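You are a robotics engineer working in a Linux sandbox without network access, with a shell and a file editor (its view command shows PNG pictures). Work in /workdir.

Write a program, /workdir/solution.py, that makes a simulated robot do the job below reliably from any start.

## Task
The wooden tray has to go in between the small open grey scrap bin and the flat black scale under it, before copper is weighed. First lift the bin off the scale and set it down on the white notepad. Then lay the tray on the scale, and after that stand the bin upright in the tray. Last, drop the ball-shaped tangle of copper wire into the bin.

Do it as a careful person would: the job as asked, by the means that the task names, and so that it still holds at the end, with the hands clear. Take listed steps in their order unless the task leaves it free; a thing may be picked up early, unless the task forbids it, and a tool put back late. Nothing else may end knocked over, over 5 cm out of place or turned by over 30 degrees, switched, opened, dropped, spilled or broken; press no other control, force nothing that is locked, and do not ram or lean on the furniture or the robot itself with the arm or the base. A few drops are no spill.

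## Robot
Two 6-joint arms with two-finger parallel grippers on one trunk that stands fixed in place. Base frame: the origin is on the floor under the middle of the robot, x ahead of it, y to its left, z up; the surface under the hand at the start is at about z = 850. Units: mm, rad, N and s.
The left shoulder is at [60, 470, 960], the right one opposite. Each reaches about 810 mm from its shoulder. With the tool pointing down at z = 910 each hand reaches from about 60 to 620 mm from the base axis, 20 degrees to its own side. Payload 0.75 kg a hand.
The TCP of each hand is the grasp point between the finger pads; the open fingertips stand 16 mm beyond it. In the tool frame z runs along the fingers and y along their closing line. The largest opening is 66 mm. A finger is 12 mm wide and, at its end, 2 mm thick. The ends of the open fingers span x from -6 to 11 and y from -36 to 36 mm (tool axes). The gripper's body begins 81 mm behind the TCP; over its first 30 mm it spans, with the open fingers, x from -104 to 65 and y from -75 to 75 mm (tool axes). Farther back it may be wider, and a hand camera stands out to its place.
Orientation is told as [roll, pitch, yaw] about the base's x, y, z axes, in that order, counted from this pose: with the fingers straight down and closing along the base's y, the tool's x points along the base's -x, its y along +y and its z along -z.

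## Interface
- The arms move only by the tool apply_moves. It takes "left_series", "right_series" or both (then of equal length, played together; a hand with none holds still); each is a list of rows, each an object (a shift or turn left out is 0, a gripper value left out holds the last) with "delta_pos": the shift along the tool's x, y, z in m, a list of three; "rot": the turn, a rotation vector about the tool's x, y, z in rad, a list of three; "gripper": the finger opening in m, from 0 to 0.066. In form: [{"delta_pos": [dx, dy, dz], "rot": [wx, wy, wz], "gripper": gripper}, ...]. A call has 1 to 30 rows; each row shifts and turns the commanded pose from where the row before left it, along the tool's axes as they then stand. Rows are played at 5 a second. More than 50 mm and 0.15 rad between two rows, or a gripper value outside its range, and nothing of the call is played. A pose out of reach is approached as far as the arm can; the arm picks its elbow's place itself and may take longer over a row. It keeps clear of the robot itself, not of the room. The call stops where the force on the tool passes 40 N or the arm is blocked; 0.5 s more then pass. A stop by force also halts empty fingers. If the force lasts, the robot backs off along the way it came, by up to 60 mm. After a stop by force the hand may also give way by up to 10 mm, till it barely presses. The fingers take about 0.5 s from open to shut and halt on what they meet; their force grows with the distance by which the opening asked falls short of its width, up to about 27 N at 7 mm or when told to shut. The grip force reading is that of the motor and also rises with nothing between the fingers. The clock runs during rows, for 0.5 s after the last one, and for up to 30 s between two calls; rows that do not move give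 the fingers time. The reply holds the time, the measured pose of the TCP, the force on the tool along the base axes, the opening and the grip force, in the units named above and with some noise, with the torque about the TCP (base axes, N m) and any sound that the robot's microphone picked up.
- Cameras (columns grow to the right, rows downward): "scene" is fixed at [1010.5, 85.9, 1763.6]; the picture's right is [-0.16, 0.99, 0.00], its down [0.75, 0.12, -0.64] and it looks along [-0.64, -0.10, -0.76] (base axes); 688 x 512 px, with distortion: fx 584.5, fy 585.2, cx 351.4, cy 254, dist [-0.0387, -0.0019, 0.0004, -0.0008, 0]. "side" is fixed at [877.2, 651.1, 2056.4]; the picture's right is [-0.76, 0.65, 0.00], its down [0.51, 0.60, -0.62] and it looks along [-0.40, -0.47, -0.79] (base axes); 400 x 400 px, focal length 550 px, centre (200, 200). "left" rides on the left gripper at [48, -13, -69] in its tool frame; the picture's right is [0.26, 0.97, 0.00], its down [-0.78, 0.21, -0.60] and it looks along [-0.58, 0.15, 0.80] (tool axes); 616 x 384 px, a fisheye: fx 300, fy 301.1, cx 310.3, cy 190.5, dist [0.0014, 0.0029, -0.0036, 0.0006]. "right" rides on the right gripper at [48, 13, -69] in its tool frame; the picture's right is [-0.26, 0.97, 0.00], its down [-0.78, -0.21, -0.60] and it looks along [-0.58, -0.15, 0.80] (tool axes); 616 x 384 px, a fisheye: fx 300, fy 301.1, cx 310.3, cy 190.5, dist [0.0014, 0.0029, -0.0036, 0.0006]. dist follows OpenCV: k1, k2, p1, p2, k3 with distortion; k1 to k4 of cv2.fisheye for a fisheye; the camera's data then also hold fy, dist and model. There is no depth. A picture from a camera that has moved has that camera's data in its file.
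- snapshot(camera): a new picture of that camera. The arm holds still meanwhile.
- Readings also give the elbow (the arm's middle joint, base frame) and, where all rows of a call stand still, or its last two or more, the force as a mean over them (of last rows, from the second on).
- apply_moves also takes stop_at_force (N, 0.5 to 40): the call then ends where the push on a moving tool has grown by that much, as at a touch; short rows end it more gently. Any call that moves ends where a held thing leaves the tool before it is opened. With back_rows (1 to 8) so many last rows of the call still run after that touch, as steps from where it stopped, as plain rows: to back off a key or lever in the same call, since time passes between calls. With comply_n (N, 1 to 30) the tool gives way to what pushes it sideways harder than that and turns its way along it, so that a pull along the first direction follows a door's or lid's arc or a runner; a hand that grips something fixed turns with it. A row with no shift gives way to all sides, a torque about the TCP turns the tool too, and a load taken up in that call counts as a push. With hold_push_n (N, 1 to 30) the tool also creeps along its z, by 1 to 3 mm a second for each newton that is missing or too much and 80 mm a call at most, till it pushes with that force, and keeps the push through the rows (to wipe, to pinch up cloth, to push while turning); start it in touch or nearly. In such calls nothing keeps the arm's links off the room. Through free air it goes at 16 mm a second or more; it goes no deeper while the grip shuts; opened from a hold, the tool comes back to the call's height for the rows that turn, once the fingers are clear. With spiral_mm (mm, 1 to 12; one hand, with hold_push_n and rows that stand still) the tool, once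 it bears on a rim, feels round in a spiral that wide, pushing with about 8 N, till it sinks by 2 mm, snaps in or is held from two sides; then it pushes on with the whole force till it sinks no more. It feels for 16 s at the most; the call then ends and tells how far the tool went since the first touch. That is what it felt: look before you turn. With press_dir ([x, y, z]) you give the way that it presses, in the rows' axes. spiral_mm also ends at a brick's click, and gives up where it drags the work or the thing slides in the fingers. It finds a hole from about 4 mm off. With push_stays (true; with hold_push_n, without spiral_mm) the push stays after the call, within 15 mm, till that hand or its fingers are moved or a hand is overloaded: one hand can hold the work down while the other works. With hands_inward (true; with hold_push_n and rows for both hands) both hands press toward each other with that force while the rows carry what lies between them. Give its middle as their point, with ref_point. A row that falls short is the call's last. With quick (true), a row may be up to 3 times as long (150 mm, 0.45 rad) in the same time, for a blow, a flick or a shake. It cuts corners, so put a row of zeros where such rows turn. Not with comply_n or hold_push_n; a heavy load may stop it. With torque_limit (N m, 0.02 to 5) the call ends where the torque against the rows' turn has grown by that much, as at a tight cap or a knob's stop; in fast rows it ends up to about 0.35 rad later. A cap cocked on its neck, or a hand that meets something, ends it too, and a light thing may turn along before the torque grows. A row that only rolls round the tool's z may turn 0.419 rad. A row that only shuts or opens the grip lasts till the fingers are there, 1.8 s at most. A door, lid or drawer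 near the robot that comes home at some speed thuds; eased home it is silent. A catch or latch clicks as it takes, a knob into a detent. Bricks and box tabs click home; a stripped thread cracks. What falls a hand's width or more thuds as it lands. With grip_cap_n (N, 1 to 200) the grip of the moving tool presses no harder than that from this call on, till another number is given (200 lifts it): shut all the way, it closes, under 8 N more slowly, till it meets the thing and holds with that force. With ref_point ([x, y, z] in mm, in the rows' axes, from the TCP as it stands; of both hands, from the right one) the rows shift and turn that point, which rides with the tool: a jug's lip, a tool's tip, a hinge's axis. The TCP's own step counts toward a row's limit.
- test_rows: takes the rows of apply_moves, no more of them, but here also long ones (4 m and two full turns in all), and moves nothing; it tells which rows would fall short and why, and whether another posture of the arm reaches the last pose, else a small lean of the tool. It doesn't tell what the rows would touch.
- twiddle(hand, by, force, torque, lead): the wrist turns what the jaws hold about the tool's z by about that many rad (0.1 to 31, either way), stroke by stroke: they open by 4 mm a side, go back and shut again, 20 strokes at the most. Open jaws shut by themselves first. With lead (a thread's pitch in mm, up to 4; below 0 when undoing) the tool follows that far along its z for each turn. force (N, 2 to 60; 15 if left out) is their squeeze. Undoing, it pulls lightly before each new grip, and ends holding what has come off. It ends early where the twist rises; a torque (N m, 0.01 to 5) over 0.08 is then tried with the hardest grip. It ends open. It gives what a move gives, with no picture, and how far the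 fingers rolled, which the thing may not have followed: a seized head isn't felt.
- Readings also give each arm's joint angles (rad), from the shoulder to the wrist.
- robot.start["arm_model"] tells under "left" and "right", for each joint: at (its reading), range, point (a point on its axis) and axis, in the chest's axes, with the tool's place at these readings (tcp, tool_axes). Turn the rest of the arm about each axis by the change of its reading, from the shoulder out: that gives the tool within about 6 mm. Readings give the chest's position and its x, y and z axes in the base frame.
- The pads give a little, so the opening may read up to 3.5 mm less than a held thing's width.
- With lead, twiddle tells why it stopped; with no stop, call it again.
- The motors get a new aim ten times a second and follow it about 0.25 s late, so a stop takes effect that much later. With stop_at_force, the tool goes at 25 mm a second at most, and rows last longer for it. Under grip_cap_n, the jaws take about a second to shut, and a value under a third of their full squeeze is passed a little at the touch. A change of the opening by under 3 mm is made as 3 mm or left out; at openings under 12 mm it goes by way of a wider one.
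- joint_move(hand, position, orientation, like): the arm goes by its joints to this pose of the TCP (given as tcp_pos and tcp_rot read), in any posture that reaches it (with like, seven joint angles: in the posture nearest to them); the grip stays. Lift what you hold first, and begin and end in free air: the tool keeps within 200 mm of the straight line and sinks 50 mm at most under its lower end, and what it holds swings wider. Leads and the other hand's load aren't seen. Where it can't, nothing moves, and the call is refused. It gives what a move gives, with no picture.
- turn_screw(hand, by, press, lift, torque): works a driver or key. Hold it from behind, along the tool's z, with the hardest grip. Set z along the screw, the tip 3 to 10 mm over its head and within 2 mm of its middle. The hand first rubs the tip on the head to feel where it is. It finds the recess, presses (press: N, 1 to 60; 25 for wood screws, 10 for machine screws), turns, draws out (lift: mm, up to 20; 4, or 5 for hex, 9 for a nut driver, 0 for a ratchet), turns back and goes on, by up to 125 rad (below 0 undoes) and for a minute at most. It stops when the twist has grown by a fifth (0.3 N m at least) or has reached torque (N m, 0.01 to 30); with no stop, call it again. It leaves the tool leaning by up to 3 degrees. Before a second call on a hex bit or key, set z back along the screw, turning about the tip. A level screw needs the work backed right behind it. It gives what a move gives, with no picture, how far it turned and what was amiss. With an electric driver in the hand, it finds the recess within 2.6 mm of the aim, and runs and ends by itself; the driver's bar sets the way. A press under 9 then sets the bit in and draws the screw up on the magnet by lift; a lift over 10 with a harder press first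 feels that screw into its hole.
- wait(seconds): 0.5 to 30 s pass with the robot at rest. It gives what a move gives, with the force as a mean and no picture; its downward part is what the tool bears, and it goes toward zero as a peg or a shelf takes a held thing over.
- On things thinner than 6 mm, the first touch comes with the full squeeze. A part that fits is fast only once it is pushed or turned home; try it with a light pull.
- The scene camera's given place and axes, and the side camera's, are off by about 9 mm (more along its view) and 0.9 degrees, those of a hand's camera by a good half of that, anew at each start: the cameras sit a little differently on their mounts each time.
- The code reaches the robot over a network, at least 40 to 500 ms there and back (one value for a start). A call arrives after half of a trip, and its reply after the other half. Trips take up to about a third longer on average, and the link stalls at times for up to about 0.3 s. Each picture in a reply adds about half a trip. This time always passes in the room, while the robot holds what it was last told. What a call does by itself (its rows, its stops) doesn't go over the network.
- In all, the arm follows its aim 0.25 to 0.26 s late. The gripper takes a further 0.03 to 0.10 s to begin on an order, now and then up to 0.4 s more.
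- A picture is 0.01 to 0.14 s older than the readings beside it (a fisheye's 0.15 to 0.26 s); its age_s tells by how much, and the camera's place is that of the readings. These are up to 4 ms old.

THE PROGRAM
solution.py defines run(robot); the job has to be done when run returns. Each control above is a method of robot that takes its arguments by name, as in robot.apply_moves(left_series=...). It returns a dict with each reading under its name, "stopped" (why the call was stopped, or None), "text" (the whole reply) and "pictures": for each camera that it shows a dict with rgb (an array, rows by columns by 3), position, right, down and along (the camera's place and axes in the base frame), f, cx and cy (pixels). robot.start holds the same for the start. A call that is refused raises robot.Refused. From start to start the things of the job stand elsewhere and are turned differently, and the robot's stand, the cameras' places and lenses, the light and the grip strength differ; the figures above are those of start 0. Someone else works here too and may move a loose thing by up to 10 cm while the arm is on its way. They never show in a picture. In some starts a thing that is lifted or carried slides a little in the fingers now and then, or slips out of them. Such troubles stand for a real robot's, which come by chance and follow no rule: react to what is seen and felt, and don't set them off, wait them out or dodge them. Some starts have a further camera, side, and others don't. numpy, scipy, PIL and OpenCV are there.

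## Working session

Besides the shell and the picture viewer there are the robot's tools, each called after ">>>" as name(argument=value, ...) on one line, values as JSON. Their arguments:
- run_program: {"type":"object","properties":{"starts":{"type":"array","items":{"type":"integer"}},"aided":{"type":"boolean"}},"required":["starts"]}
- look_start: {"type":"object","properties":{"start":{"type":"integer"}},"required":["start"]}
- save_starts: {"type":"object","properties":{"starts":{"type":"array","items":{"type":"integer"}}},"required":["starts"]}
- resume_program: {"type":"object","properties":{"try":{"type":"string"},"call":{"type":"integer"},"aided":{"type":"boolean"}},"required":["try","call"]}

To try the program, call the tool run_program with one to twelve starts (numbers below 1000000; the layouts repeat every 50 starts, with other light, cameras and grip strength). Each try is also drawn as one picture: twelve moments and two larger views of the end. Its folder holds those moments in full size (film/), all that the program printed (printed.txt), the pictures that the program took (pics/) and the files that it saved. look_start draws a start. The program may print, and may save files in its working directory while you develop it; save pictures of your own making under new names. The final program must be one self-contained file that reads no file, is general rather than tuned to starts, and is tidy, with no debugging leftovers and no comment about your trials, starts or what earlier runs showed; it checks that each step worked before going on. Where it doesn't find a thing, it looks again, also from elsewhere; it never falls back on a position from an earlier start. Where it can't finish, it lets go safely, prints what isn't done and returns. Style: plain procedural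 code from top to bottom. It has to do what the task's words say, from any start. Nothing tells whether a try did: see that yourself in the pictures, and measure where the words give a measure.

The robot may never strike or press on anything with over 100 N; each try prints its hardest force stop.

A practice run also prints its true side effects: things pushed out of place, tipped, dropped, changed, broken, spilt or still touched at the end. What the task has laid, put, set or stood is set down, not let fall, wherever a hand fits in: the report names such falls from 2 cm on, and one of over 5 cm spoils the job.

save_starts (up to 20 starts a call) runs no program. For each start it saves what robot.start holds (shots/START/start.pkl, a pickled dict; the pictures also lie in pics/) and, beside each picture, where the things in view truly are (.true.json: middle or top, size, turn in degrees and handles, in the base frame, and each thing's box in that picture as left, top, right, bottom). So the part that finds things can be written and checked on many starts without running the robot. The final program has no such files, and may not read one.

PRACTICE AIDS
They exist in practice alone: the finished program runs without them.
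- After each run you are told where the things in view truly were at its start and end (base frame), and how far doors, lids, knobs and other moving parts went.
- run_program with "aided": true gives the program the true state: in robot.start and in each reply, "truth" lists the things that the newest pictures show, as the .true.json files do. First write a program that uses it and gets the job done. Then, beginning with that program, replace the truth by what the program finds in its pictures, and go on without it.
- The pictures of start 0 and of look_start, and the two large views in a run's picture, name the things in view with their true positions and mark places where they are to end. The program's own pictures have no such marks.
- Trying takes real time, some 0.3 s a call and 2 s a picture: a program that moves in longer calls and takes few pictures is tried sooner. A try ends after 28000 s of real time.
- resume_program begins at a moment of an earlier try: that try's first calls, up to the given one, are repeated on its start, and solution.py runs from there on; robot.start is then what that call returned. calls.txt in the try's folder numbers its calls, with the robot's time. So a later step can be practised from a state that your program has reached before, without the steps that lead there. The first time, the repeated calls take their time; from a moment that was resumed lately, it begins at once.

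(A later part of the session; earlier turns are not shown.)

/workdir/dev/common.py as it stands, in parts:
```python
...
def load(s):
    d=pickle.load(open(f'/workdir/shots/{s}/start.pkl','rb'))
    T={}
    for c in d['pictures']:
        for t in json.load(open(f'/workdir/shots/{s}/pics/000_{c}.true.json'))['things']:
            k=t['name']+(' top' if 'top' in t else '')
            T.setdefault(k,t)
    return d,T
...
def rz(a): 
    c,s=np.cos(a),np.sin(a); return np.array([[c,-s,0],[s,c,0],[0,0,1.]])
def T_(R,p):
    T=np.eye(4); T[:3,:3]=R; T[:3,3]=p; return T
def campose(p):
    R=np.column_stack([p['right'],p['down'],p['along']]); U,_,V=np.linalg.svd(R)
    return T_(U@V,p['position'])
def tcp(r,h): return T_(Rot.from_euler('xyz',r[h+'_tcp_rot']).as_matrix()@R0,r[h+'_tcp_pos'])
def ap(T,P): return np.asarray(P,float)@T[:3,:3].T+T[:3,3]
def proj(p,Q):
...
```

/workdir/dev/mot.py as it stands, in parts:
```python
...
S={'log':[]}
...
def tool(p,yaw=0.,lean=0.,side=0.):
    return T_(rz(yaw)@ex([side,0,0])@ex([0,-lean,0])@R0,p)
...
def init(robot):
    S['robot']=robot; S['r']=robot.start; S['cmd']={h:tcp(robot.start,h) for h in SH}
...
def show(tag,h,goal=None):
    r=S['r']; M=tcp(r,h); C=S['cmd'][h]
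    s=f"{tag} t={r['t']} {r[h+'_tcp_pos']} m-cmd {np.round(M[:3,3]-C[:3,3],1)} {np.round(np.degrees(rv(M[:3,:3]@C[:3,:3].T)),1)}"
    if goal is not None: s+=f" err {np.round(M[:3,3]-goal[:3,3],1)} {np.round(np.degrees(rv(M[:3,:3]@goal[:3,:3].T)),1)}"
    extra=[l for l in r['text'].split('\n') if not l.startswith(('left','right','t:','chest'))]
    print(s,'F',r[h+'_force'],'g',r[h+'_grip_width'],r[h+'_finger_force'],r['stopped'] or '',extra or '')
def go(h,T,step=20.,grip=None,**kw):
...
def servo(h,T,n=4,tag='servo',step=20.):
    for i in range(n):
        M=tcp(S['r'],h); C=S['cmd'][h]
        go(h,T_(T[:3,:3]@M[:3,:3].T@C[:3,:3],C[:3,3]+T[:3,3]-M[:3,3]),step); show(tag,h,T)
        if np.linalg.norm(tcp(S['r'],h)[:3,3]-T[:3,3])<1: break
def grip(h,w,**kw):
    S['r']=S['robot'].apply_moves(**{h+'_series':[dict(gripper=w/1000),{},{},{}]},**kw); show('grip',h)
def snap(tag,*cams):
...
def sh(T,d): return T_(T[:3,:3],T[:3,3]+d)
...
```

View /workdir/runs/004_start0/film.png

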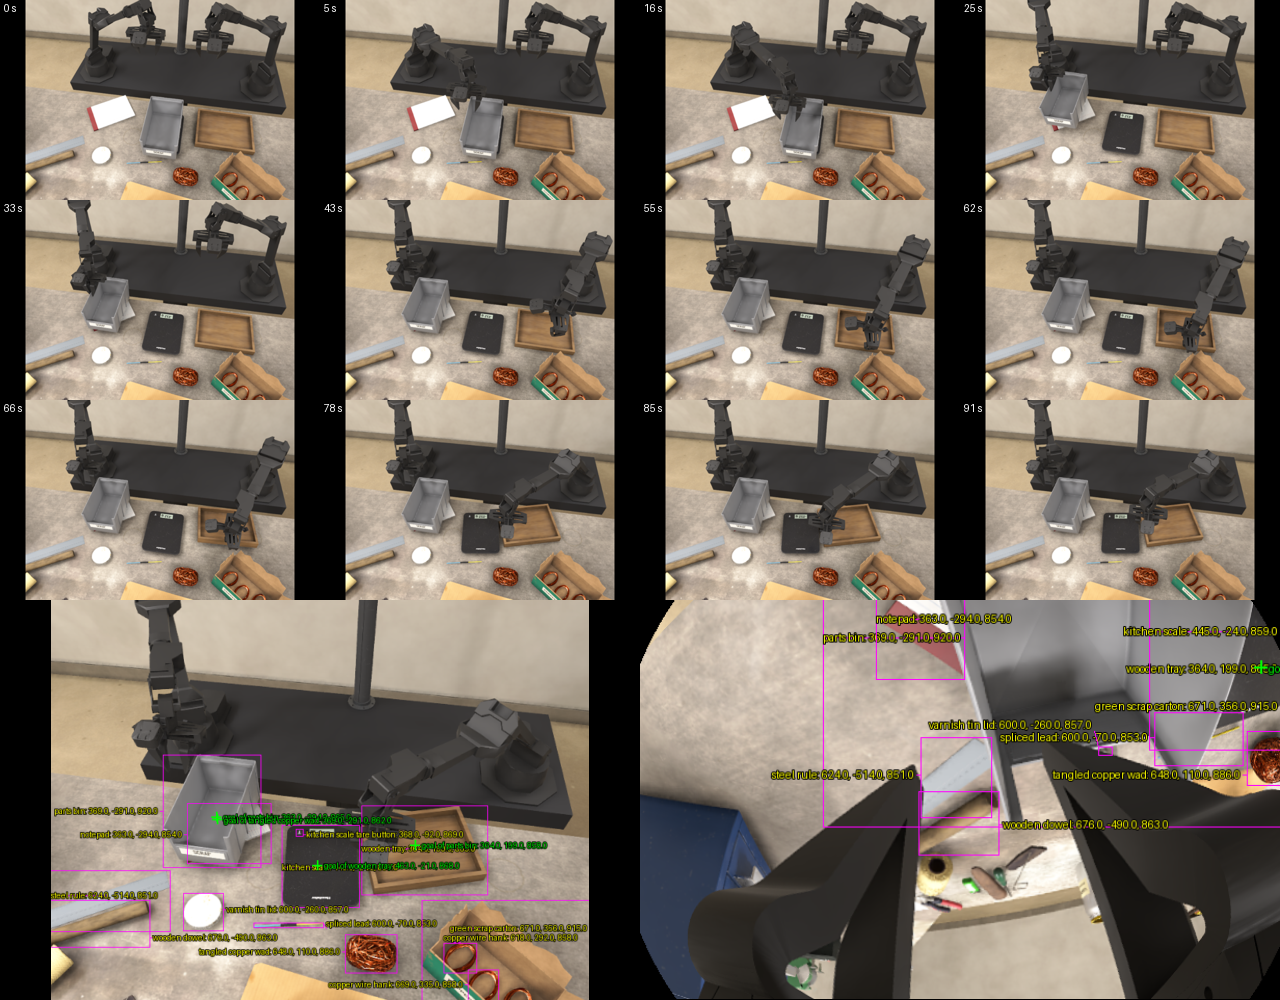

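```bash
cd /workdir; python3 - <<'E'
import sys; sys.path.insert(0,'/workdir/dev')
from common import *
L=pickle.load(open('runs/004_start0/log.pkl','rb'))
print([(i,l['tag']) for i,l in enumerate(L)])
print(L[-1]['truth'].get('kitchen scale tare button'))
g=lambda tag,c,k=0:[l for l in L if l['tag']==tag and c in l['pics']][k]['pics'][c]['rgb'][:,:,::-1]
a=cv2.resize(g('binset','scene')[265:415,270:430],(616,576),interpolation=cv2.INTER_CUBIC)
b=np.vstack([g('atbin','right'),g('lifted','right'),g('pretray','left')])
c=np.vstack([g('attray','left'),g('lifted','left',-1),g('trayset','left')])
a=np.vstack([a,cv2.resize(g('lifted','scene',-1)[230:430,410:624],(616,576),interpolation=cv2.INTER_CUBIC)])
cv2.imwrite('dev/a.jpg',np.hstack([a,b,c]),[1,90])
E
cat > solution.py <<'E'
import sys; sys.path.insert(0,'/workdir/dev')
from mot import *
def touch(h,step=4,n=15):
    for i in range(n):
        z=tcp(S['r'],h)[2,3]
        go(h,sh(S['cmd'][h],[0,0,-step]))
        if z-tcp(S['r'],h)[2,3]<step*0.3 and i>0: break
    show('touch',h)
def run(robot):
    init(robot); snap('start','scene')
    h='left'
    for lean,sgn,side in ((0,1,0),(30,1,0),(0,1,-15),(0,1,15)):
        TT=S['truth']; print('=====',lean,sgn,side)
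        t=np.array(TT['wooden tray']['centre']); ty=np.radians(TT['wooden tray']['yaw'])
        ty=(ty+np.pi/2+0.4)%np.pi-np.pi/2-0.4
        g=t+rz(ty)@[0,94*sgn,0]; g[2]=858+16+10
        G=tool(g,ty,np.radians(lean),np.radians(side))
        go(h,sh(G,[0,0,70]),grip=36); go(h,sh(G,[0,0,20])); servo(h,sh(G,[0,0,15]),1)
        touch(h); snap('attray','left','scene')
        grip(h,0); snap('gripped','scene')
        for i in range(6):
            go(h,sh(S['cmd'][h],[0,0,20]),10); show('lift',h); snap('lifted','scene')
        snap('lifted','left','side')
        S['r']=robot.wait(seconds=5); show('wait',h); snap('lifted','scene')
        go(h,sh(S['cmd'][h],[0,0,-115]),10); show('down',h)
        grip(h,36); go(h,sh(S['cmd'][h],[0,0,70])); snap('end','scene')
E
```

```text
[(0, 'start'), (1, 'prebin'), (2, 'open'), (3, 'open'), (4, 'open'), (5, 'open'), (6, 'atbin'), (7, 'gripped'), (8, 'lifted'), (9, 'overpad'), (10, 'down'), (11, 'down'), (12, 'down'), (13, 'down'), (14, 'binset'), (15, 'pretray0'), (16, 'open'), (17, 'open'), (18, 'open'), (19, 'open'), (20, 'pretray'), (21, 'attray'), (22, 'gripped'), (23, 'lifted'), (24, 'lifted'), (25, 'lifted'), (26, 'lifted'), (27, 'overscale'), (28, 'down'), (29, 'down'), (30, 'down'), (31, 'down'), (32, 'down'), (33, 'trayset')]
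{'name': 'kitchen scale tare button', 'centre': [368.0, -92.0, 869.0], 'handles': [[368.0, -92.0, 871.0]], 'moves': 'slides', 'axis': [0.0, 0.0, -1.0], 'now': -0.0, 'shut_open': [0.0, 2.0]}
```

View /workdir/dev/a.jpg

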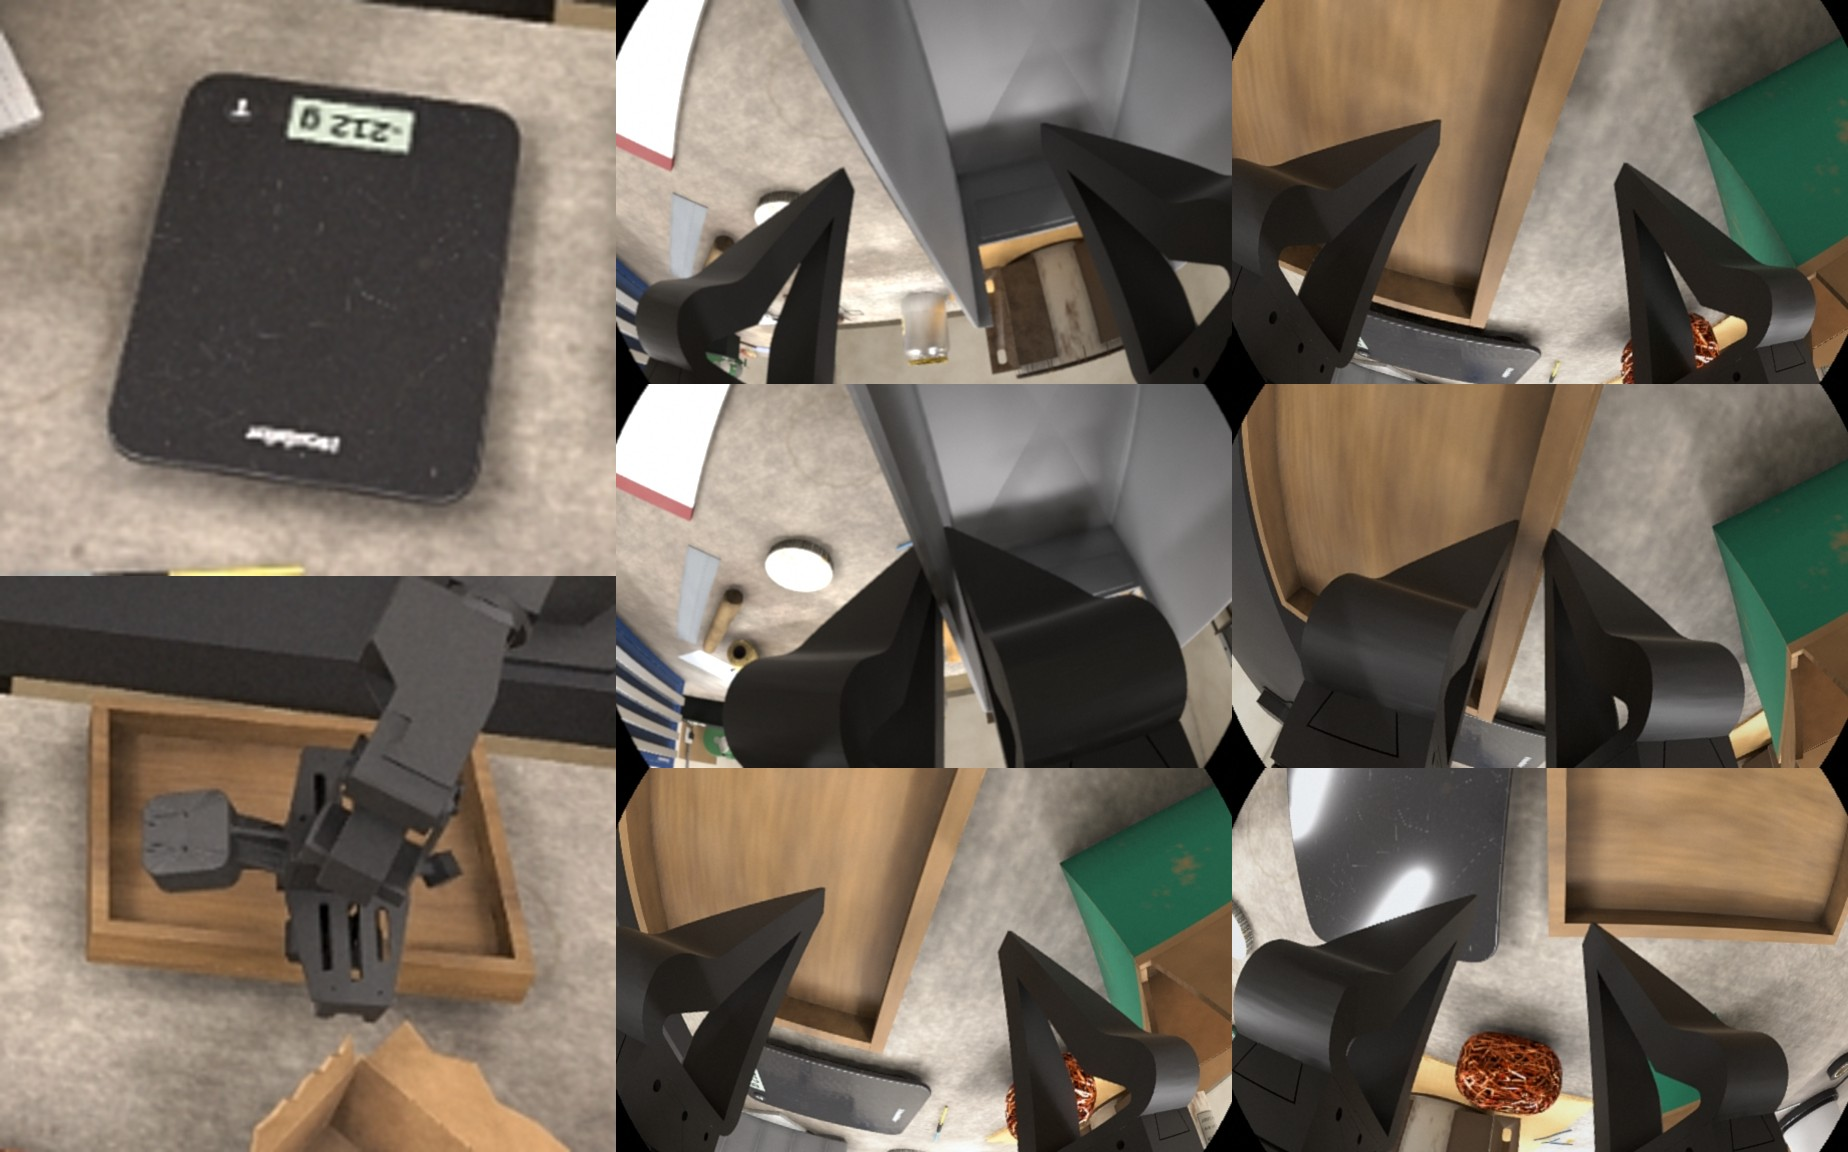

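>>> run_program(starts=[0], aided=true)

```text
start 0: the program ran to its end; ended at 114 s after 123 calls; force stops 1, the hardest at 48 N; side effects: none; picture: runs/005_start0/film.png
truly, at the start (base frame, mm): parts bin middle [460.0, -10.0, 931.0], turned 90.0 degrees; notepad middle [363.0, -294.0, 854.0], turned -146.0 degrees; wooden tray middle [391.0, 268.0, 865.0], turned -91.0 degrees; kitchen scale pan top [458.0, -10.0, 868.0], turned -90.0 degrees; wooden tray top [391.0, 268.0, 858.0], turned -91.0 degrees; tangled copper wad middle [648.0, 110.0, 886.0], turned -1.0 degrees; parts bin top [460.0, -10.0, 873.0], turned 90.0 degrees; kitchen scale middle [440.0, -10.0, 859.0], turned -90.0 degrees
truly, at the end (base frame, mm): parts bin middle [460.0, -10.0, 931.0], turned 90.0 degrees; notepad middle [363.0, -294.0, 854.0], turned -146.0 degrees; wooden tray middle [391.0, 261.0, 865.0], turned -84.0 degrees; kitchen scale pan top [458.0, -10.0, 868.0], turned -90.0 degrees; wooden tray top [391.0, 261.0, 858.0], turned -84.0 degrees; tangled copper wad middle [648.0, 110.0, 886.0], turned -1.0 degrees; parts bin top [460.0, -10.0, 873.0], turned 90.0 degrees; copper wire hank middle [616.0, 286.0, 858.0], turned 39.0 degrees; green scrap carton middle [673.0, 346.0, 915.0], turned 48.0 degrees; copper wire hank middle [670.0, 326.0, 858.0], turned 48.0 degrees; copper wire hank middle [701.0, 388.0, 858.0], turned 57.0 degrees; kitchen scale middle [440.0, -10.0, 859.0], turned -90.0 degrees; spliced lead middle [600.0, -70.0, 853.0], turned 102.0 degrees
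, -86.0, 0), ('tangled ', [648.0, 110.0, 886.0], -1.0, 0)]
lift t=96.7 [475.7, 275.3, 890.7] m-cmd [ -4.6   2.5 -16.3] [ 1.3  2.  -0.5] F [-2.1, 1.8, -11.2] g 10.8 26.9  ['stops so far: 1, the hardest at 48 N']
  snap lifted [('parts bi', [460.0, -10.0, 931.0], 90.0, 0), ('wooden t', [383.0, 266.0, 872.0], -85.0, 4), ('tangled ', [648.0, 110.0, 886.0], -1.0, 0)]
lift t=97.9 [476.9, 274.5, 910.2] m-cmd [ -3.4   1.7 -16.8] [ 1.2  1.9 -0.5] F [-0.9, -0.4, -11.3] g 9.8 26.9  ['stops so far: 1, the hardest at 48 N']
  snap lifted [('parts bi', [460.0, -10.0, 931.0], 90.0, 0), ('wooden t', [385.0, 265.0, 882.0], -85.0, 10), ('tangled ', [648.0, 110.0, 886.0], -1.0, 0)]
lift t=99.0 [477.8, 274.4, 929.2] m-cmd [ -2.5   1.6 -17.8] [ 1.3  1.8 -0.2] F [0.1, -0.5, -13.5] g 9.8 27.6  ['stops so far: 1, the hardest at 48 N']
  snap lifted [('parts bi', [460.0, -10.0, 931.0], 90.0, 0), ('wooden t', [387.0, 263.0, 897.0], -84.0, 12), ('tangled ', [648.0, 110.0, 886.0], -1.0, 0)]
lift t=100.2 [478.2, 273.8, 948.7] m-cmd [ -2.1   1.  -18.3] [ 1.3  1.8 -0.2] F [-1.2, -0.8, -13.2] g 9.8 27.0  ['stops so far: 1, the hardest at 48 N']
  snap lifted [('parts bi', [460.0, -10.0, 931.0], 90.0, 0), ('wooden t', [388.0, 263.0, 916.0], -84.0, 12), ('tangled ', [648.0, 110.0, 886.0], -1.0, 0)]
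lift t=101.4 [479.2, 273.3, 968.6] m-cmd [ -1.1   0.5 -18.4] [ 1.3  1.9 -0.3] F [-0.9, 0.1, -13.4] g 9.8 26.9  ['stops so far: 1, the hardest at 48 N']
  snap lifted [('parts bi', [460.0, -10.0, 931.0], 90.0, 0), ('wooden t', [389.0, 263.0, 936.0], -84.0, 12), ('tangled ', [648.0, 110.0, 886.0], -1.0, 0)]
  snap lifted [('parts bi', [460.0, -10.0, 931.0], 90.0, 0), ('wooden t', [389.0, 263.0, 937.0], -84.0, 12), ('tangled ', [648.0, 110.0, 886.0], -1.0, 0)]
wait t=107.4 [480.1, 272.9, 972.1] m-cmd [ -0.2   0.1 -14.9] [ 1.1  1.6 -0.1] F [3.4, -2.5, -9.2] g 9.8 27.0  ['stops so far: 1, the hardest at 48 N']
  snap lifted [('parts bi', [460.0, -10.0, 931.0], 90.0, 0), ('wooden t', [390.0, 262.0, 939.0], -84.0, 13), ('tangled ', [648.0, 110.0, 886.0], -1.0, 0)]
down t=110.5 [483.0, 272.1, 880.9] m-cmd [ 2.7 -0.7  8.9] [-0.3 -0.7 -0.2] F [5.2, -1.4, 7.6] g 12.0 26.7  ['stops so far: 1, the hardest at 48 N']
grip t=112.1 [482.6, 272.4, 879.1] m-cmd [ 2.3 -0.4  7.1] [-0.1 -0.7 -0.2] F [2.9, -1.3, 5.8] g 36.0 0.0  ['stops so far: 1, the hardest at 48 N']
  snap end [('parts bi', [460.0, -10.0, 931.0], 90.0, 0), ('wooden t', [391.0, 261.0, 865.0], -84.0, 0), ('tangled ', [648.0, 110.0, 886.0], -1.0, 0)]
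```

```bash
cd /workdir; sed -e "s/, ('tangled.*//" -e "s/\[('parts bi[^)]*), //" -e "s/\['stops so.*//" runs/005_start0/printed.txt | python3 -c "
import sys
for l in sys.stdin:
    l=l.rstrip()
    print(l[7:] if l.startswith('  snap') else '\n'+l[:260],end=' ')
" | head -42
```

```text
start ('wooden t', [391.0, 268.0, 865.0], -91.0, 0) 
===== 0 1 0 
servo t=6.7 [485.4, 266.6, 898.8] m-cmd [ 1.3 -2.2  5. ] [-0.8 -0.3  0.1] err [ 0.4  0.2 -0.2] [-0.1 -0.2  0. ] F [3.9, -0.4, 6.5] g 36.0 0.1 
touch t=9.1 [486.3, 266.6, 888.7] m-cmd [ 2.2 -2.2  6.9] [-0.8 -0.8  0.4] F [2.2, 0.0, 8.9] g 36.0 0.1 attray ('wooden t', [391.0, 268.0, 865.0], -91.0, 0) 
grip t=10.9 [486.5, 266.8, 888.4] m-cmd [ 2.4 -2.   6.6] [-0.8 -0.8 -0.5] F [3.6, 0.3, 10.5] g 9.9 27.1 gripped ('wooden t', [391.0, 268.0, 865.0], -91.0, 0) 
lift t=12.0 [481.5, 269.1, 891.7] m-cmd [ -2.6   0.3 -10.1] [ 0.1  0.9 -0.4] F [-10.3, 5.6, -8.5] g 9.9 26.9 lifted ('wooden t', [386.0, 268.0, 867.0], -89.0, 1) 
lift t=13.1 [480.4, 269.3, 900.8] m-cmd [ -3.7   0.5 -21. ] [ 0.6  2.  -0.4] F [-2.8, 1.8, -12.1] g 10.1 26.8 lifted ('wooden t', [385.0, 268.0, 871.0], -89.0, 4) 
lift t=14.2 [481.2, 268.7, 920.1] m-cmd [ -2.9  -0.1 -21.7] [ 0.6  2.2 -0.3] F [-1.6, -0.3, -11.5] g 10.8 26.9 lifted ('wooden t', [388.0, 267.0, 881.0], -89.0, 9) 
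lift t=15.3 [481.8, 268.1, 939.8] m-cmd [ -2.3  -0.7 -22. ] [ 0.6  2.3 -0.3] F [-1.1, 0.1, -11.6] g 11.1 27.2 lifted ('wooden t', [392.0, 267.0, 891.0], -89.0, 15) 
lift t=16.5 [483.3, 267.8, 960.9] m-cmd [ -0.8  -1.  -20.9] [ 0.6  2.  -0.2] F [0.3, -0.7, -8.0] g 0.0 20.5 lifted ('wooden t', [385.0, 268.0, 869.0], -87.0, 2) 
lift t=17.5 [482.7, 267.9, 964.7] m-cmd [0. 0. 0.] [0. 0. 0.] F [3.7, -2.3, 2.9] g 0.0 21.0 stopped in row 1 (left hand): the held thing left the tool; the commanded pose is now the measured one ['stopped in row 1 (left hand): the held thing left the tool; the lifted ('wooden t', [386.0, 268.0, 865.0], -87.0, 0) lifted ('wooden t', [386.0, 268.0, 865.0], -87.0, 0) 
wait t=23.5 [482.7, 268.0, 964.3] m-cmd [ 0.   0.1 -0.4] [-0.1  0.   0. ] F [1.2, -0.9, 0.8] g 0.0 21.5 lifted ('wooden t', [386.0, 268.0, 865.0], -87.0, 0) 
down t=26.7 [490.2, 266.1, 895.3] m-cmd [0. 0. 0.] [0. 0. 0.] F [-6.9, 3.7, -0.4] g 0.0 21.0 stopped in row 12 (left hand): the force on the tool passed its limit at 48 N (the readings are from after the stop); the commanded pose is now the measured one 
grip t=28.3 [490.3, 266.3, 895.3] m-cmd [0.1 0.2 0. ] [ 0.1 -0.  -0. ] F [-3.6, 2.6, 0.0] g 36.0 0.0 end ('wooden t', [388.0, 267.0, 865.0], -87.0, 0) 
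===== 30 1 0 
servo t=33.8 [482.6, 271.3, 902.1] m-cmd [ 2.  -2.  10.6] [-0.1 -1.3 -0.7] err [ 0.7 -0.6  3.1] [ 0.1 -0.7 -0.3] F [2.1, -0.6, 8.3] g 36.0 0.1 
touch t=35.3 [484.7, 270.9, 899.8] m-cmd [ 4.1 -2.4 16.3] [-0.4 -2.3 -1.1] F [0.5, -0.3, 14.2] g 36.0 0.0 attray ('wooden t', [388.0, 267.0, 865.0], -87.0, 0) 
grip t=37.2 [485.0, 269.9, 899.9] m-cmd [ 4.4 -3.4 16.4] [-0.9 -2.4 -0.9] F [-0.1, -0.4, 12.6] g 0.0 21.4 gripped ('wooden t', [388.0, 267.0, 865.0], -87.0, 0) 
lift t=38.4 [481.0, 271.8, 902.2] m-cmd [ 0.4 -1.5 -1.3] [-0.4 -0.4 -0.6] F [-2.4, -0.4, -1.3] g 0.0 21.1 lifted ('wooden t', [388.0, 267.0, 865.0], -87.0, 0) 
lift t=39.5 [477.5, 273.6, 910.8] m-cmd [ -3.1   0.3 -12.7] [ 0.4  1.6 -0.2] F [-1.7, 0.0, -9.4] g 0.0 21.6 lifted ('wooden t', [388.0, 267.0, 865.0], -87.0, 0) 
lift t=40.6 [477.9, 273.2, 931.0] m-cmd [ -2.7  -0.1 -12.5] [ 0.4  1.6 -0.2] F [-1.9, -0.2, -9.3] g 0.0 21.0 lifted ('wooden t', [388.0, 267.0, 865.0], -87.0, 0) 
lift t=41.8 [478.9, 273.1, 950.3] m-cmd [ -1.7  -0.2 -13.2] [ 0.4  1.6 -0.2] F [-1.0, -0.3, -8.5] g 0.0 21.1 lifted ('wooden t', [388.0, 267.0, 865.0], -87.0, 0) 
lift t=42.9 [478.8, 272.6, 971.0] m-cmd [ -1.8  -0.7 -12.5] [ 0.4  1.6 -0.2] F [-1.1, -1.1, -9.1] g 0.0 21.3 lifted ('wooden t', [388.0, 267.0, 865.0], -87.0, 0) 
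lift t=44.0 [479.5, 272.7, 990.7] m-cmd [ -1.1  -0.6 -12.8] [ 0.4  1.6 -0.3] F [-0.9, -0.5, -8.5] g 0.0 21.6 lifted ('wooden t', [388.0, 267.0, 865.0], -87.0, 0) lifted ('wooden t', [388.0, 267.0, 865.0], -87.0, 0) 
wait t=50.0 [480.4, 272.8, 993.5] m-cmd [ -0.2  -0.5 -10. ] [ 0.3  1.3 -0.3] F [3.6, -1.7, -5.5] g 0.0 21.4 lifted ('wooden t', [388.0, 267.0, 865.0], -87.0, 0) 
down t=53.1 [483.9, 272.6, 901.3] m-cmd [ 3.3 -0.7 12.8] [-0.3 -1.5 -0.6] F [2.5, -0.8, 10.5] g 0.0 21.2 
grip t=54.7 [484.2, 272.4, 901.0] m-cmd [ 3.6 -0.9 12.5] [-0.4 -1.8 -0.6] F [2.3, 0.2, 9.7] g 36.0 0.0 end ('wooden t', [388.0, 267.0, 865.0], -87.0, 0) 
===== 0 1 -15 
servo t=60.4 [484.3, 272.0, 906.3] m-cmd [ 4.4  0.4 14.8] [-0.5 -1.8  0.6] err [2.4 0.1 7.3] [-0.2 -1.   0.3] F [5.7, -0.9, 13.2] g 36.0 0.1 
touch t=62.8 [487.2, 270.9, 903.5] m-cmd [ 7.3 -0.7 24. ] [-1.  -3.   0.5] F [7.8, -1.5, 20.9] g 36.0 0.0 attray ('wooden t', [388.0, 267.0, 865.0], -87.0, 0) 
grip t=64.7 [487.5, 270.7, 903.3] m-cmd [ 7.6 -0.9 23.8] [-1.1 -3.1  0.4] F [0.8, 1.8, 18.4] g 0.0 21.6 gripped ('wooden t', [388.0, 267.0, 865.0], -87.0, 0) 
lift t=65.8 [482.9, 272.2, 907.4] m-cmd [3.  0.6 7.9] [-0.4 -1.2 -0.1] F [-15.2, 7.4, 1.7] g 0.0 21.4 lifted ('wooden t', [388.0, 267.0, 865.0], -87.0, 0) 
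lift t=66.9 [479.3, 273.1, 916.2] m-cmd [-0.6  1.5 -3.3] [0.2 0.3 0.1] F [-13.2, 6.3, -4.5] g 0.0 21.2 lifted ('wooden t', [388.0, 267.0, 865.0], -87.0, 0) 
lift t=68.1 [478.8, 272.9, 930.1] m-cmd [-1.1  1.3 -9.4] [ 0.5  0.9 -0.1] F [-7.3, 3.5, -6.3] g 0.0 21.2 lifted ('wooden t', [388.0, 267.0, 865.0], -87.0, 0) 
lift t=69.2 [479.4, 272.5, 945.9] m-cmd [ -0.5   0.9 -13.6] [ 0.7  1.3 -0. ] F [-3.9, 0.8, -8.2] g 0.0 21.0 lifted ('wooden t', [388.0, 267.0, 865.0], -87.0, 0) 
lift t=70.3 [480.2, 272.5, 963.7] m-cmd [  0.3   0.9 -15.8] [ 0.9  1.6 -0.2] F [-1.9, 0.7, -9.1] g 0.0 21.5 lifted ('wooden t', [388.0, 267.0, 865.0], -87.0, 0) 
lift t=71.5 [480.7, 271.9, 985.0] m-cmd [  0.8   0.3 -14.5] [ 0.9  1.4 -0. ] F [-2.6, 2.0, -8.2] g 0.0 21.2 lifted ('wooden t', [388.0, 267.0, 865.0], -87.0, 0) lifted ('wooden t', [388.0, 267.0, 865.0], -87.0, 0) 
wait t=77.5 [481.0, 271.4, 988.1] m-cmd [  1.1  -0.2 -11.4] [ 0.7  1.1 -0.1] F [2.4, -0.5, -4.3] g 0.0 20.7 lifted ('wooden t', [388.0, 267.0, 865.0], -87.0, 0) 
down t=80.7 [485.8, 269.9, 904.4] m-cmd [ 5.9 -1.7 19.9] [-0.7 -2.4  0.4] F [9.8, -4.2, 18.9] g 0.0 21.3 
grip t=82.2 [486.1, 269.9, 904.2] m-cmd [ 6.2 -1.7 19.7] [-1.  -2.5  0.2] F [-0.7, 1.5, 14.5] g 36.0 0.1 end ('wooden t', [388.0, 267.0, 865.0], -87.0, 0) 
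===== 0 1 15 
servo t=87.7 [481.6, 271.9, 898.6] m-cmd [ 1.3 -0.9  7.6] [-0.5 -0.9 -0.3] err [-0.3 -0.  -0.4] [-0.1 -0.2 -0.2] F [2.3, -1.3, 5.5] g 36.0 0.1 
```

```bash
cd /workdir; cat > dev/vis0.py <<'E'
from common import *
from scipy.ndimage import gaussian_filter1d
def ex(w): return Rot.from_rotvec(w).as_matrix()
def rv(R): return Rot.from_matrix(R).as_rotvec()
inv=np.linalg.inv
def ring(a,b,z): return np.array([[a,b,z],[-a,b,z],[-a,-b,z],[a,-b,z]],float)
def sides(r): return [(r[i],r[(i+1)%4]) for i in range(4)]
def walls(t,b): return [(t[i],t[(i+1)%4],b[(i+1)%4],b[i]) for i in range(4)]
def model(edges,quads,step=12.,trim=4.):
    P=[];D=[];I=[]
    for k,e in enumerate(edges):
        a,b=np.array(e[0],float),np.array(e[1],float); L=np.linalg.norm(b-a); d=(b-a)/L
        t=e[2] if len(e)>2 else trim
        n=max(1,int(round((L-2*t)/step)))
        for s in t+(np.arange(n)+.5)*(L-2*t)/n: P.append(a+s*d); D.append(d); I.append(k)
    q=np.array(quads,float)
    return dict(P=np.array(P),D=np.array(D),I=np.array(I),tri=np.concatenate([q[:,[0,1,2]],q[:,[0,2,3]]]))
def bin_model(p=None):
    a,b,H,a0,b0,w,hf,po,l0,l1,lw=p if p is not None else BINP
    top,bot,inn=ring(a,b,H),ring(a0,b0,0),ring(a-w,b-w,H)
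    fx=lambda z:a0+(a-a0)*z/H
    E=[e+(8,) for e in sides(top)[:3]+sides(inn)[:3]+sides(bot)]
    E+=[([fx(hf),s*po,hf],[a,s*po,H]) for s in(1,-1)]+[([fx(hf),-po,hf],[fx(hf),po,hf])]
    lab=[[fx(l0)+1,-lw,l0],[fx(l0)+1,lw,l0],[fx(l1)+1,lw,l1],[fx(l1)+1,-lw,l1]]
    E+=[e+(2,) for e in sides(lab)]
    Q=walls(top,bot)[:3]+[bot,[bot[3],bot[0],[fx(hf),b,hf],[fx(hf),-b,hf]]]
    Q+=[[[fx(hf),s*po,hf],[a,s*po,H],[a,s*b,H],[fx(hf),s*b,hf]] for s in(1,-1)]
    return model(E,Q)
BINP=[117.5,73,125,114,70,3,65,61,28,54,52]
def tray_model(p=None):
    a,b,H,w,fl=p if p is not None else (130,100,30,12,8)
    t,o,i,f=ring(a,b,H),ring(a,b,0),ring(a-w,b-w,H),ring(a-w,b-w,fl)
    return model(sides(t)+sides(o)+sides(i)+sides(f),walls(t,o)+walls(t,i)+walls(i,f)+[f])
def pad_model(p=None):
    a,b,H,s=p if p is not None else (105,74,8,85)
    t,o=ring(a,b,H),ring(a,b,0)
    return model(sides(t)+[([s,-b,H],[s,b,H])],walls(t,o)+[t])
def scale_model(p=None):
    a,b,H,h0=p if p is not None else (110,85,18,3)
    t,o=ring(a,b,H),ring(a,b,h0)
    return model([e+(20,) for e in sides(t)+sides(o)],walls(t,o)+[t])
def hidden(eye,P,tri,tol=3.):
    d=eye-P; L=np.linalg.norm(d,axis=1); d=d/L[:,None]
    e1,e2=tri[:,1]-tri[:,0],tri[:,2]-tri[:,0]; s=eye-tri[:,0]
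    n=np.cross(e1,e2); den=d@n.T; den[np.abs(den)<1e-9]=1e-9
    t=(s*n).sum(1)/den; u=(d@np.cross(s,e2).T)/den; v=(d@np.cross(e1,s).T)/den
    u,v=-u,-v
    return ((u>=0)&(v>=0)&(u+v<=1)&(t>0)&(t<L[:,None]-tol)).any(1)
def truth_poses(T):
    out={}
    for k,n,off,z in(('bin','parts bin',-90,62.5),('tray','wooden tray',0,15),('pad','notepad',90,4),('scale','kitchen scale',90,9),('wad','tangled copper wad',90,0)):
        if n in T: out[k]=T_(rz(np.radians(T[n]['yaw']+off)),np.array(T[n]['centre'])-[0,0,z+(.5 if k=='bin' else 0)])
    return out
MOD=dict(bin=bin_model(),tray=tray_model(),pad=pad_model(),scale=scale_model())
def samples(pic,C,poses,names,M=MOD):
    tri=np.concatenate([ap(poses[k],M[k]['tri']) for k in poses if k in M])
    P=np.concatenate([ap(poses[k],M[k]['P']) for k in names]); D=np.concatenate([M[k]['D']@poses[k][:3,:3].T for k in names])
    K=np.concatenate([np.full(len(M[k]['P']),i) for i,k in enumerate(names)]); J=np.concatenate([np.arange(len(M[k]['P'])) for k in names])
    Ci=inv(C); uv=proj(pic,ap(Ci,P)); t=proj(pic,ap(Ci,P+D))-uv; ln=np.linalg.norm(t,axis=1); t/=ln[:,None]
    h,w=pic['rgb'].shape[:2]
    ok=~hidden(C[:3,3],P,tri)&(uv[:,0]>4)&(uv[:,1]>4)&(uv[:,0]<w-5)&(uv[:,1]<h-5)&(ap(Ci,P)[:,2]>0)
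    return P[ok],uv[ok],t[ok],ln[ok],K[ok],J[ok]
def feat(pic):
    if 'F' not in pic: pic['F']=np.log(pic['rgb'].astype(np.float32)+20)
    return pic['F']
def edges(pic,uv,t,ln,L,sig):
    n=np.stack([-t[:,1],t[:,0]],1); o=np.arange(-L-1,L+1.01,.5); al=np.linspace(-1,1,5)
    span=np.clip(ln*5,1,6)
    g=(uv[:,None,None]+o[None,:,None,None]*n[:,None,None]+(al[None,None,:,None]*span[:,None,None,None])*t[:,None,None]).astype(np.float32).reshape(len(uv),-1,2)
    pr=cv2.remap(feat(pic),g[...,0],g[...,1],cv2.INTER_CUBIC,borderMode=cv2.BORDER_REPLICATE).reshape(len(uv),len(o),5,3).mean(2)
    m=np.linalg.norm(gaussian_filter1d(pr,1.,axis=1,order=1),axis=2)*2/np.sqrt(3)
    a,b,c=m[:,:-2],m[:,1:-1],m[:,2:]
    off=o[1:-1]+.25*(a-c)/np.minimum(a-2*b+c,-1e-6)
    sc=np.where((b>a)&(b>=c)&(b>.012),b/(b+.04)*np.exp(-.5*(o[1:-1]/sig)**2),0)
    j=sc.argmax(1); i=np.arange(len(uv))
    return n,np.where(sc[i,j]>0,off[i,j],0),np.where(sc[i,j]>0,b[i,j]/(b[i,j]+.04),0)
def grad(pic,C,P,n):
    Ci=inv(C); uv=proj(pic,ap(Ci,P))
    return np.stack([((proj(pic,ap(Ci,P+e*.1))-uv)*n).sum(1)*10 for e in np.eye(3)],1)
def twist(T,x,c): 
    R=ex(x[3:]); return T_(R@T[:3,:3],R@(T[:3,3]-c)+c+x[:3])
def draw(pic,C,poses,names,z=2,M=MOD):
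    im=cv2.resize(pic['rgb'][:,:,::-1],None,fx=z,fy=z,interpolation=cv2.INTER_CUBIC)
    P,uv,t,ln,K,J=samples(pic,C,poses,names,M)
    for p,tt in zip((uv+.5)*z-.5,t):
        cv2.line(im,tuple(np.int32((p-tt*z)*16)),tuple(np.int32((p+tt*z)*16)),(0,255,0),1,cv2.LINE_AA,4)
    return im
def fitcam(pic,C,poses,names,sigs=(12,8,6,4,3,2,1.5,1,1),M=MOD,mask=None):
    for sig in sigs:
        P,uv,t,ln,K,J=samples(pic,C,poses,names,M)
        n,d,w=edges(pic,uv,t,ln,int(2*sig+1),sig)
        if mask is not None: w=w*mask[uv[:,1].astype(int),uv[:,0].astype(int)]
        g=grad(pic,C,P,n); A=-np.hstack([g,np.cross(P-C[:3,3],g)]); x=np.zeros(6)
        for it in range(5):
            ww=w/(1+((d-A@x)/(.5*sig))**2)
            x=np.linalg.solve(A.T@(A*ww[:,None])+np.diag([.01]*3+[1e3]*3)*sig,A.T@(ww*d))
        C=twist(C,x,C[:3,3])
    return C,np.mean(w*np.exp(-.5*(d-A@x)**2))
def coarse(pic,C,poses,names,rng,step,M=MOD,mask=None):
    P,uv,t,ln,K,J=samples(pic,C,poses,names,M); n=np.stack([-t[:,1],t[:,0]],1)
    F=cv2.GaussianBlur(feat(pic),(0,0),1.5); gx=cv2.Sobel(F,cv2.CV_32F,1,0)/8; gy=cv2.Sobel(F,cv2.CV_32F,0,1)/8
    xx,yy,xy=(gx*gx).mean(2),(gy*gy).mean(2),(gx*gy).mean(2); m=xx+yy+.02**2
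    O=np.dstack([(xx-yy)/m,2*xy/m])
    if mask is not None: O=O*mask[...,None]
    O=cv2.GaussianBlur(O,(0,0),1.5)
    e=np.stack([n[:,0]**2-n[:,1]**2,2*n[:,0]*n[:,1]],1); out=[]
    Q=ap(inv(C),P)
    for a in np.arange(-rng,rng+1e-9,step):
      for b in np.arange(-rng,rng+1e-9,step):
       for c in np.arange(-rng,rng+1e-9,step*4):
        R=ex([a,b,c]); u=proj(pic,Q@R).astype(np.float32)
        out.append(((cv2.remap(O,u[None,:,0],u[None,:,1],cv2.INTER_LINEAR)[0]*e).sum(1).mean(),a,b,c))
    out.sort(reverse=True)
    return C@T_(ex(out[0][1:]),[0,0,0])
E
cd dev; python3 - <<'E'
from vis0 import *
ims=[]
for s in (9,21):
    d,T=load(s); p=d['pictures']['scene']; X=truth_poses(T); C0=campose(p); N=['bin','tray','pad','scale']
    C=coarse(p,C0,X,N,.04,.005); C,q=fitcam(p,C,X,N,(4,3,2,1.5,1,1,1))
    print(q,C[:3,3]-C0[:3,3],np.degrees(rv(C0[:3,:3].T@C[:3,:3])))
    ims.append(draw(p,C,X,N,3.5)[780:1620,450:2150])
cv2.imwrite('a.jpg',np.vstack(ims),[1,90])
E
```

```text
0.5818935835490054 [  8.98821526 -11.56267248  -6.99580196] [ 1.21500833  0.38860447 -0.7037951 ]
0.5542017689387486 [ 0.22271669  6.23329424 -6.62359737] [-0.78380688 -0.88600275 -0.28151651]
```

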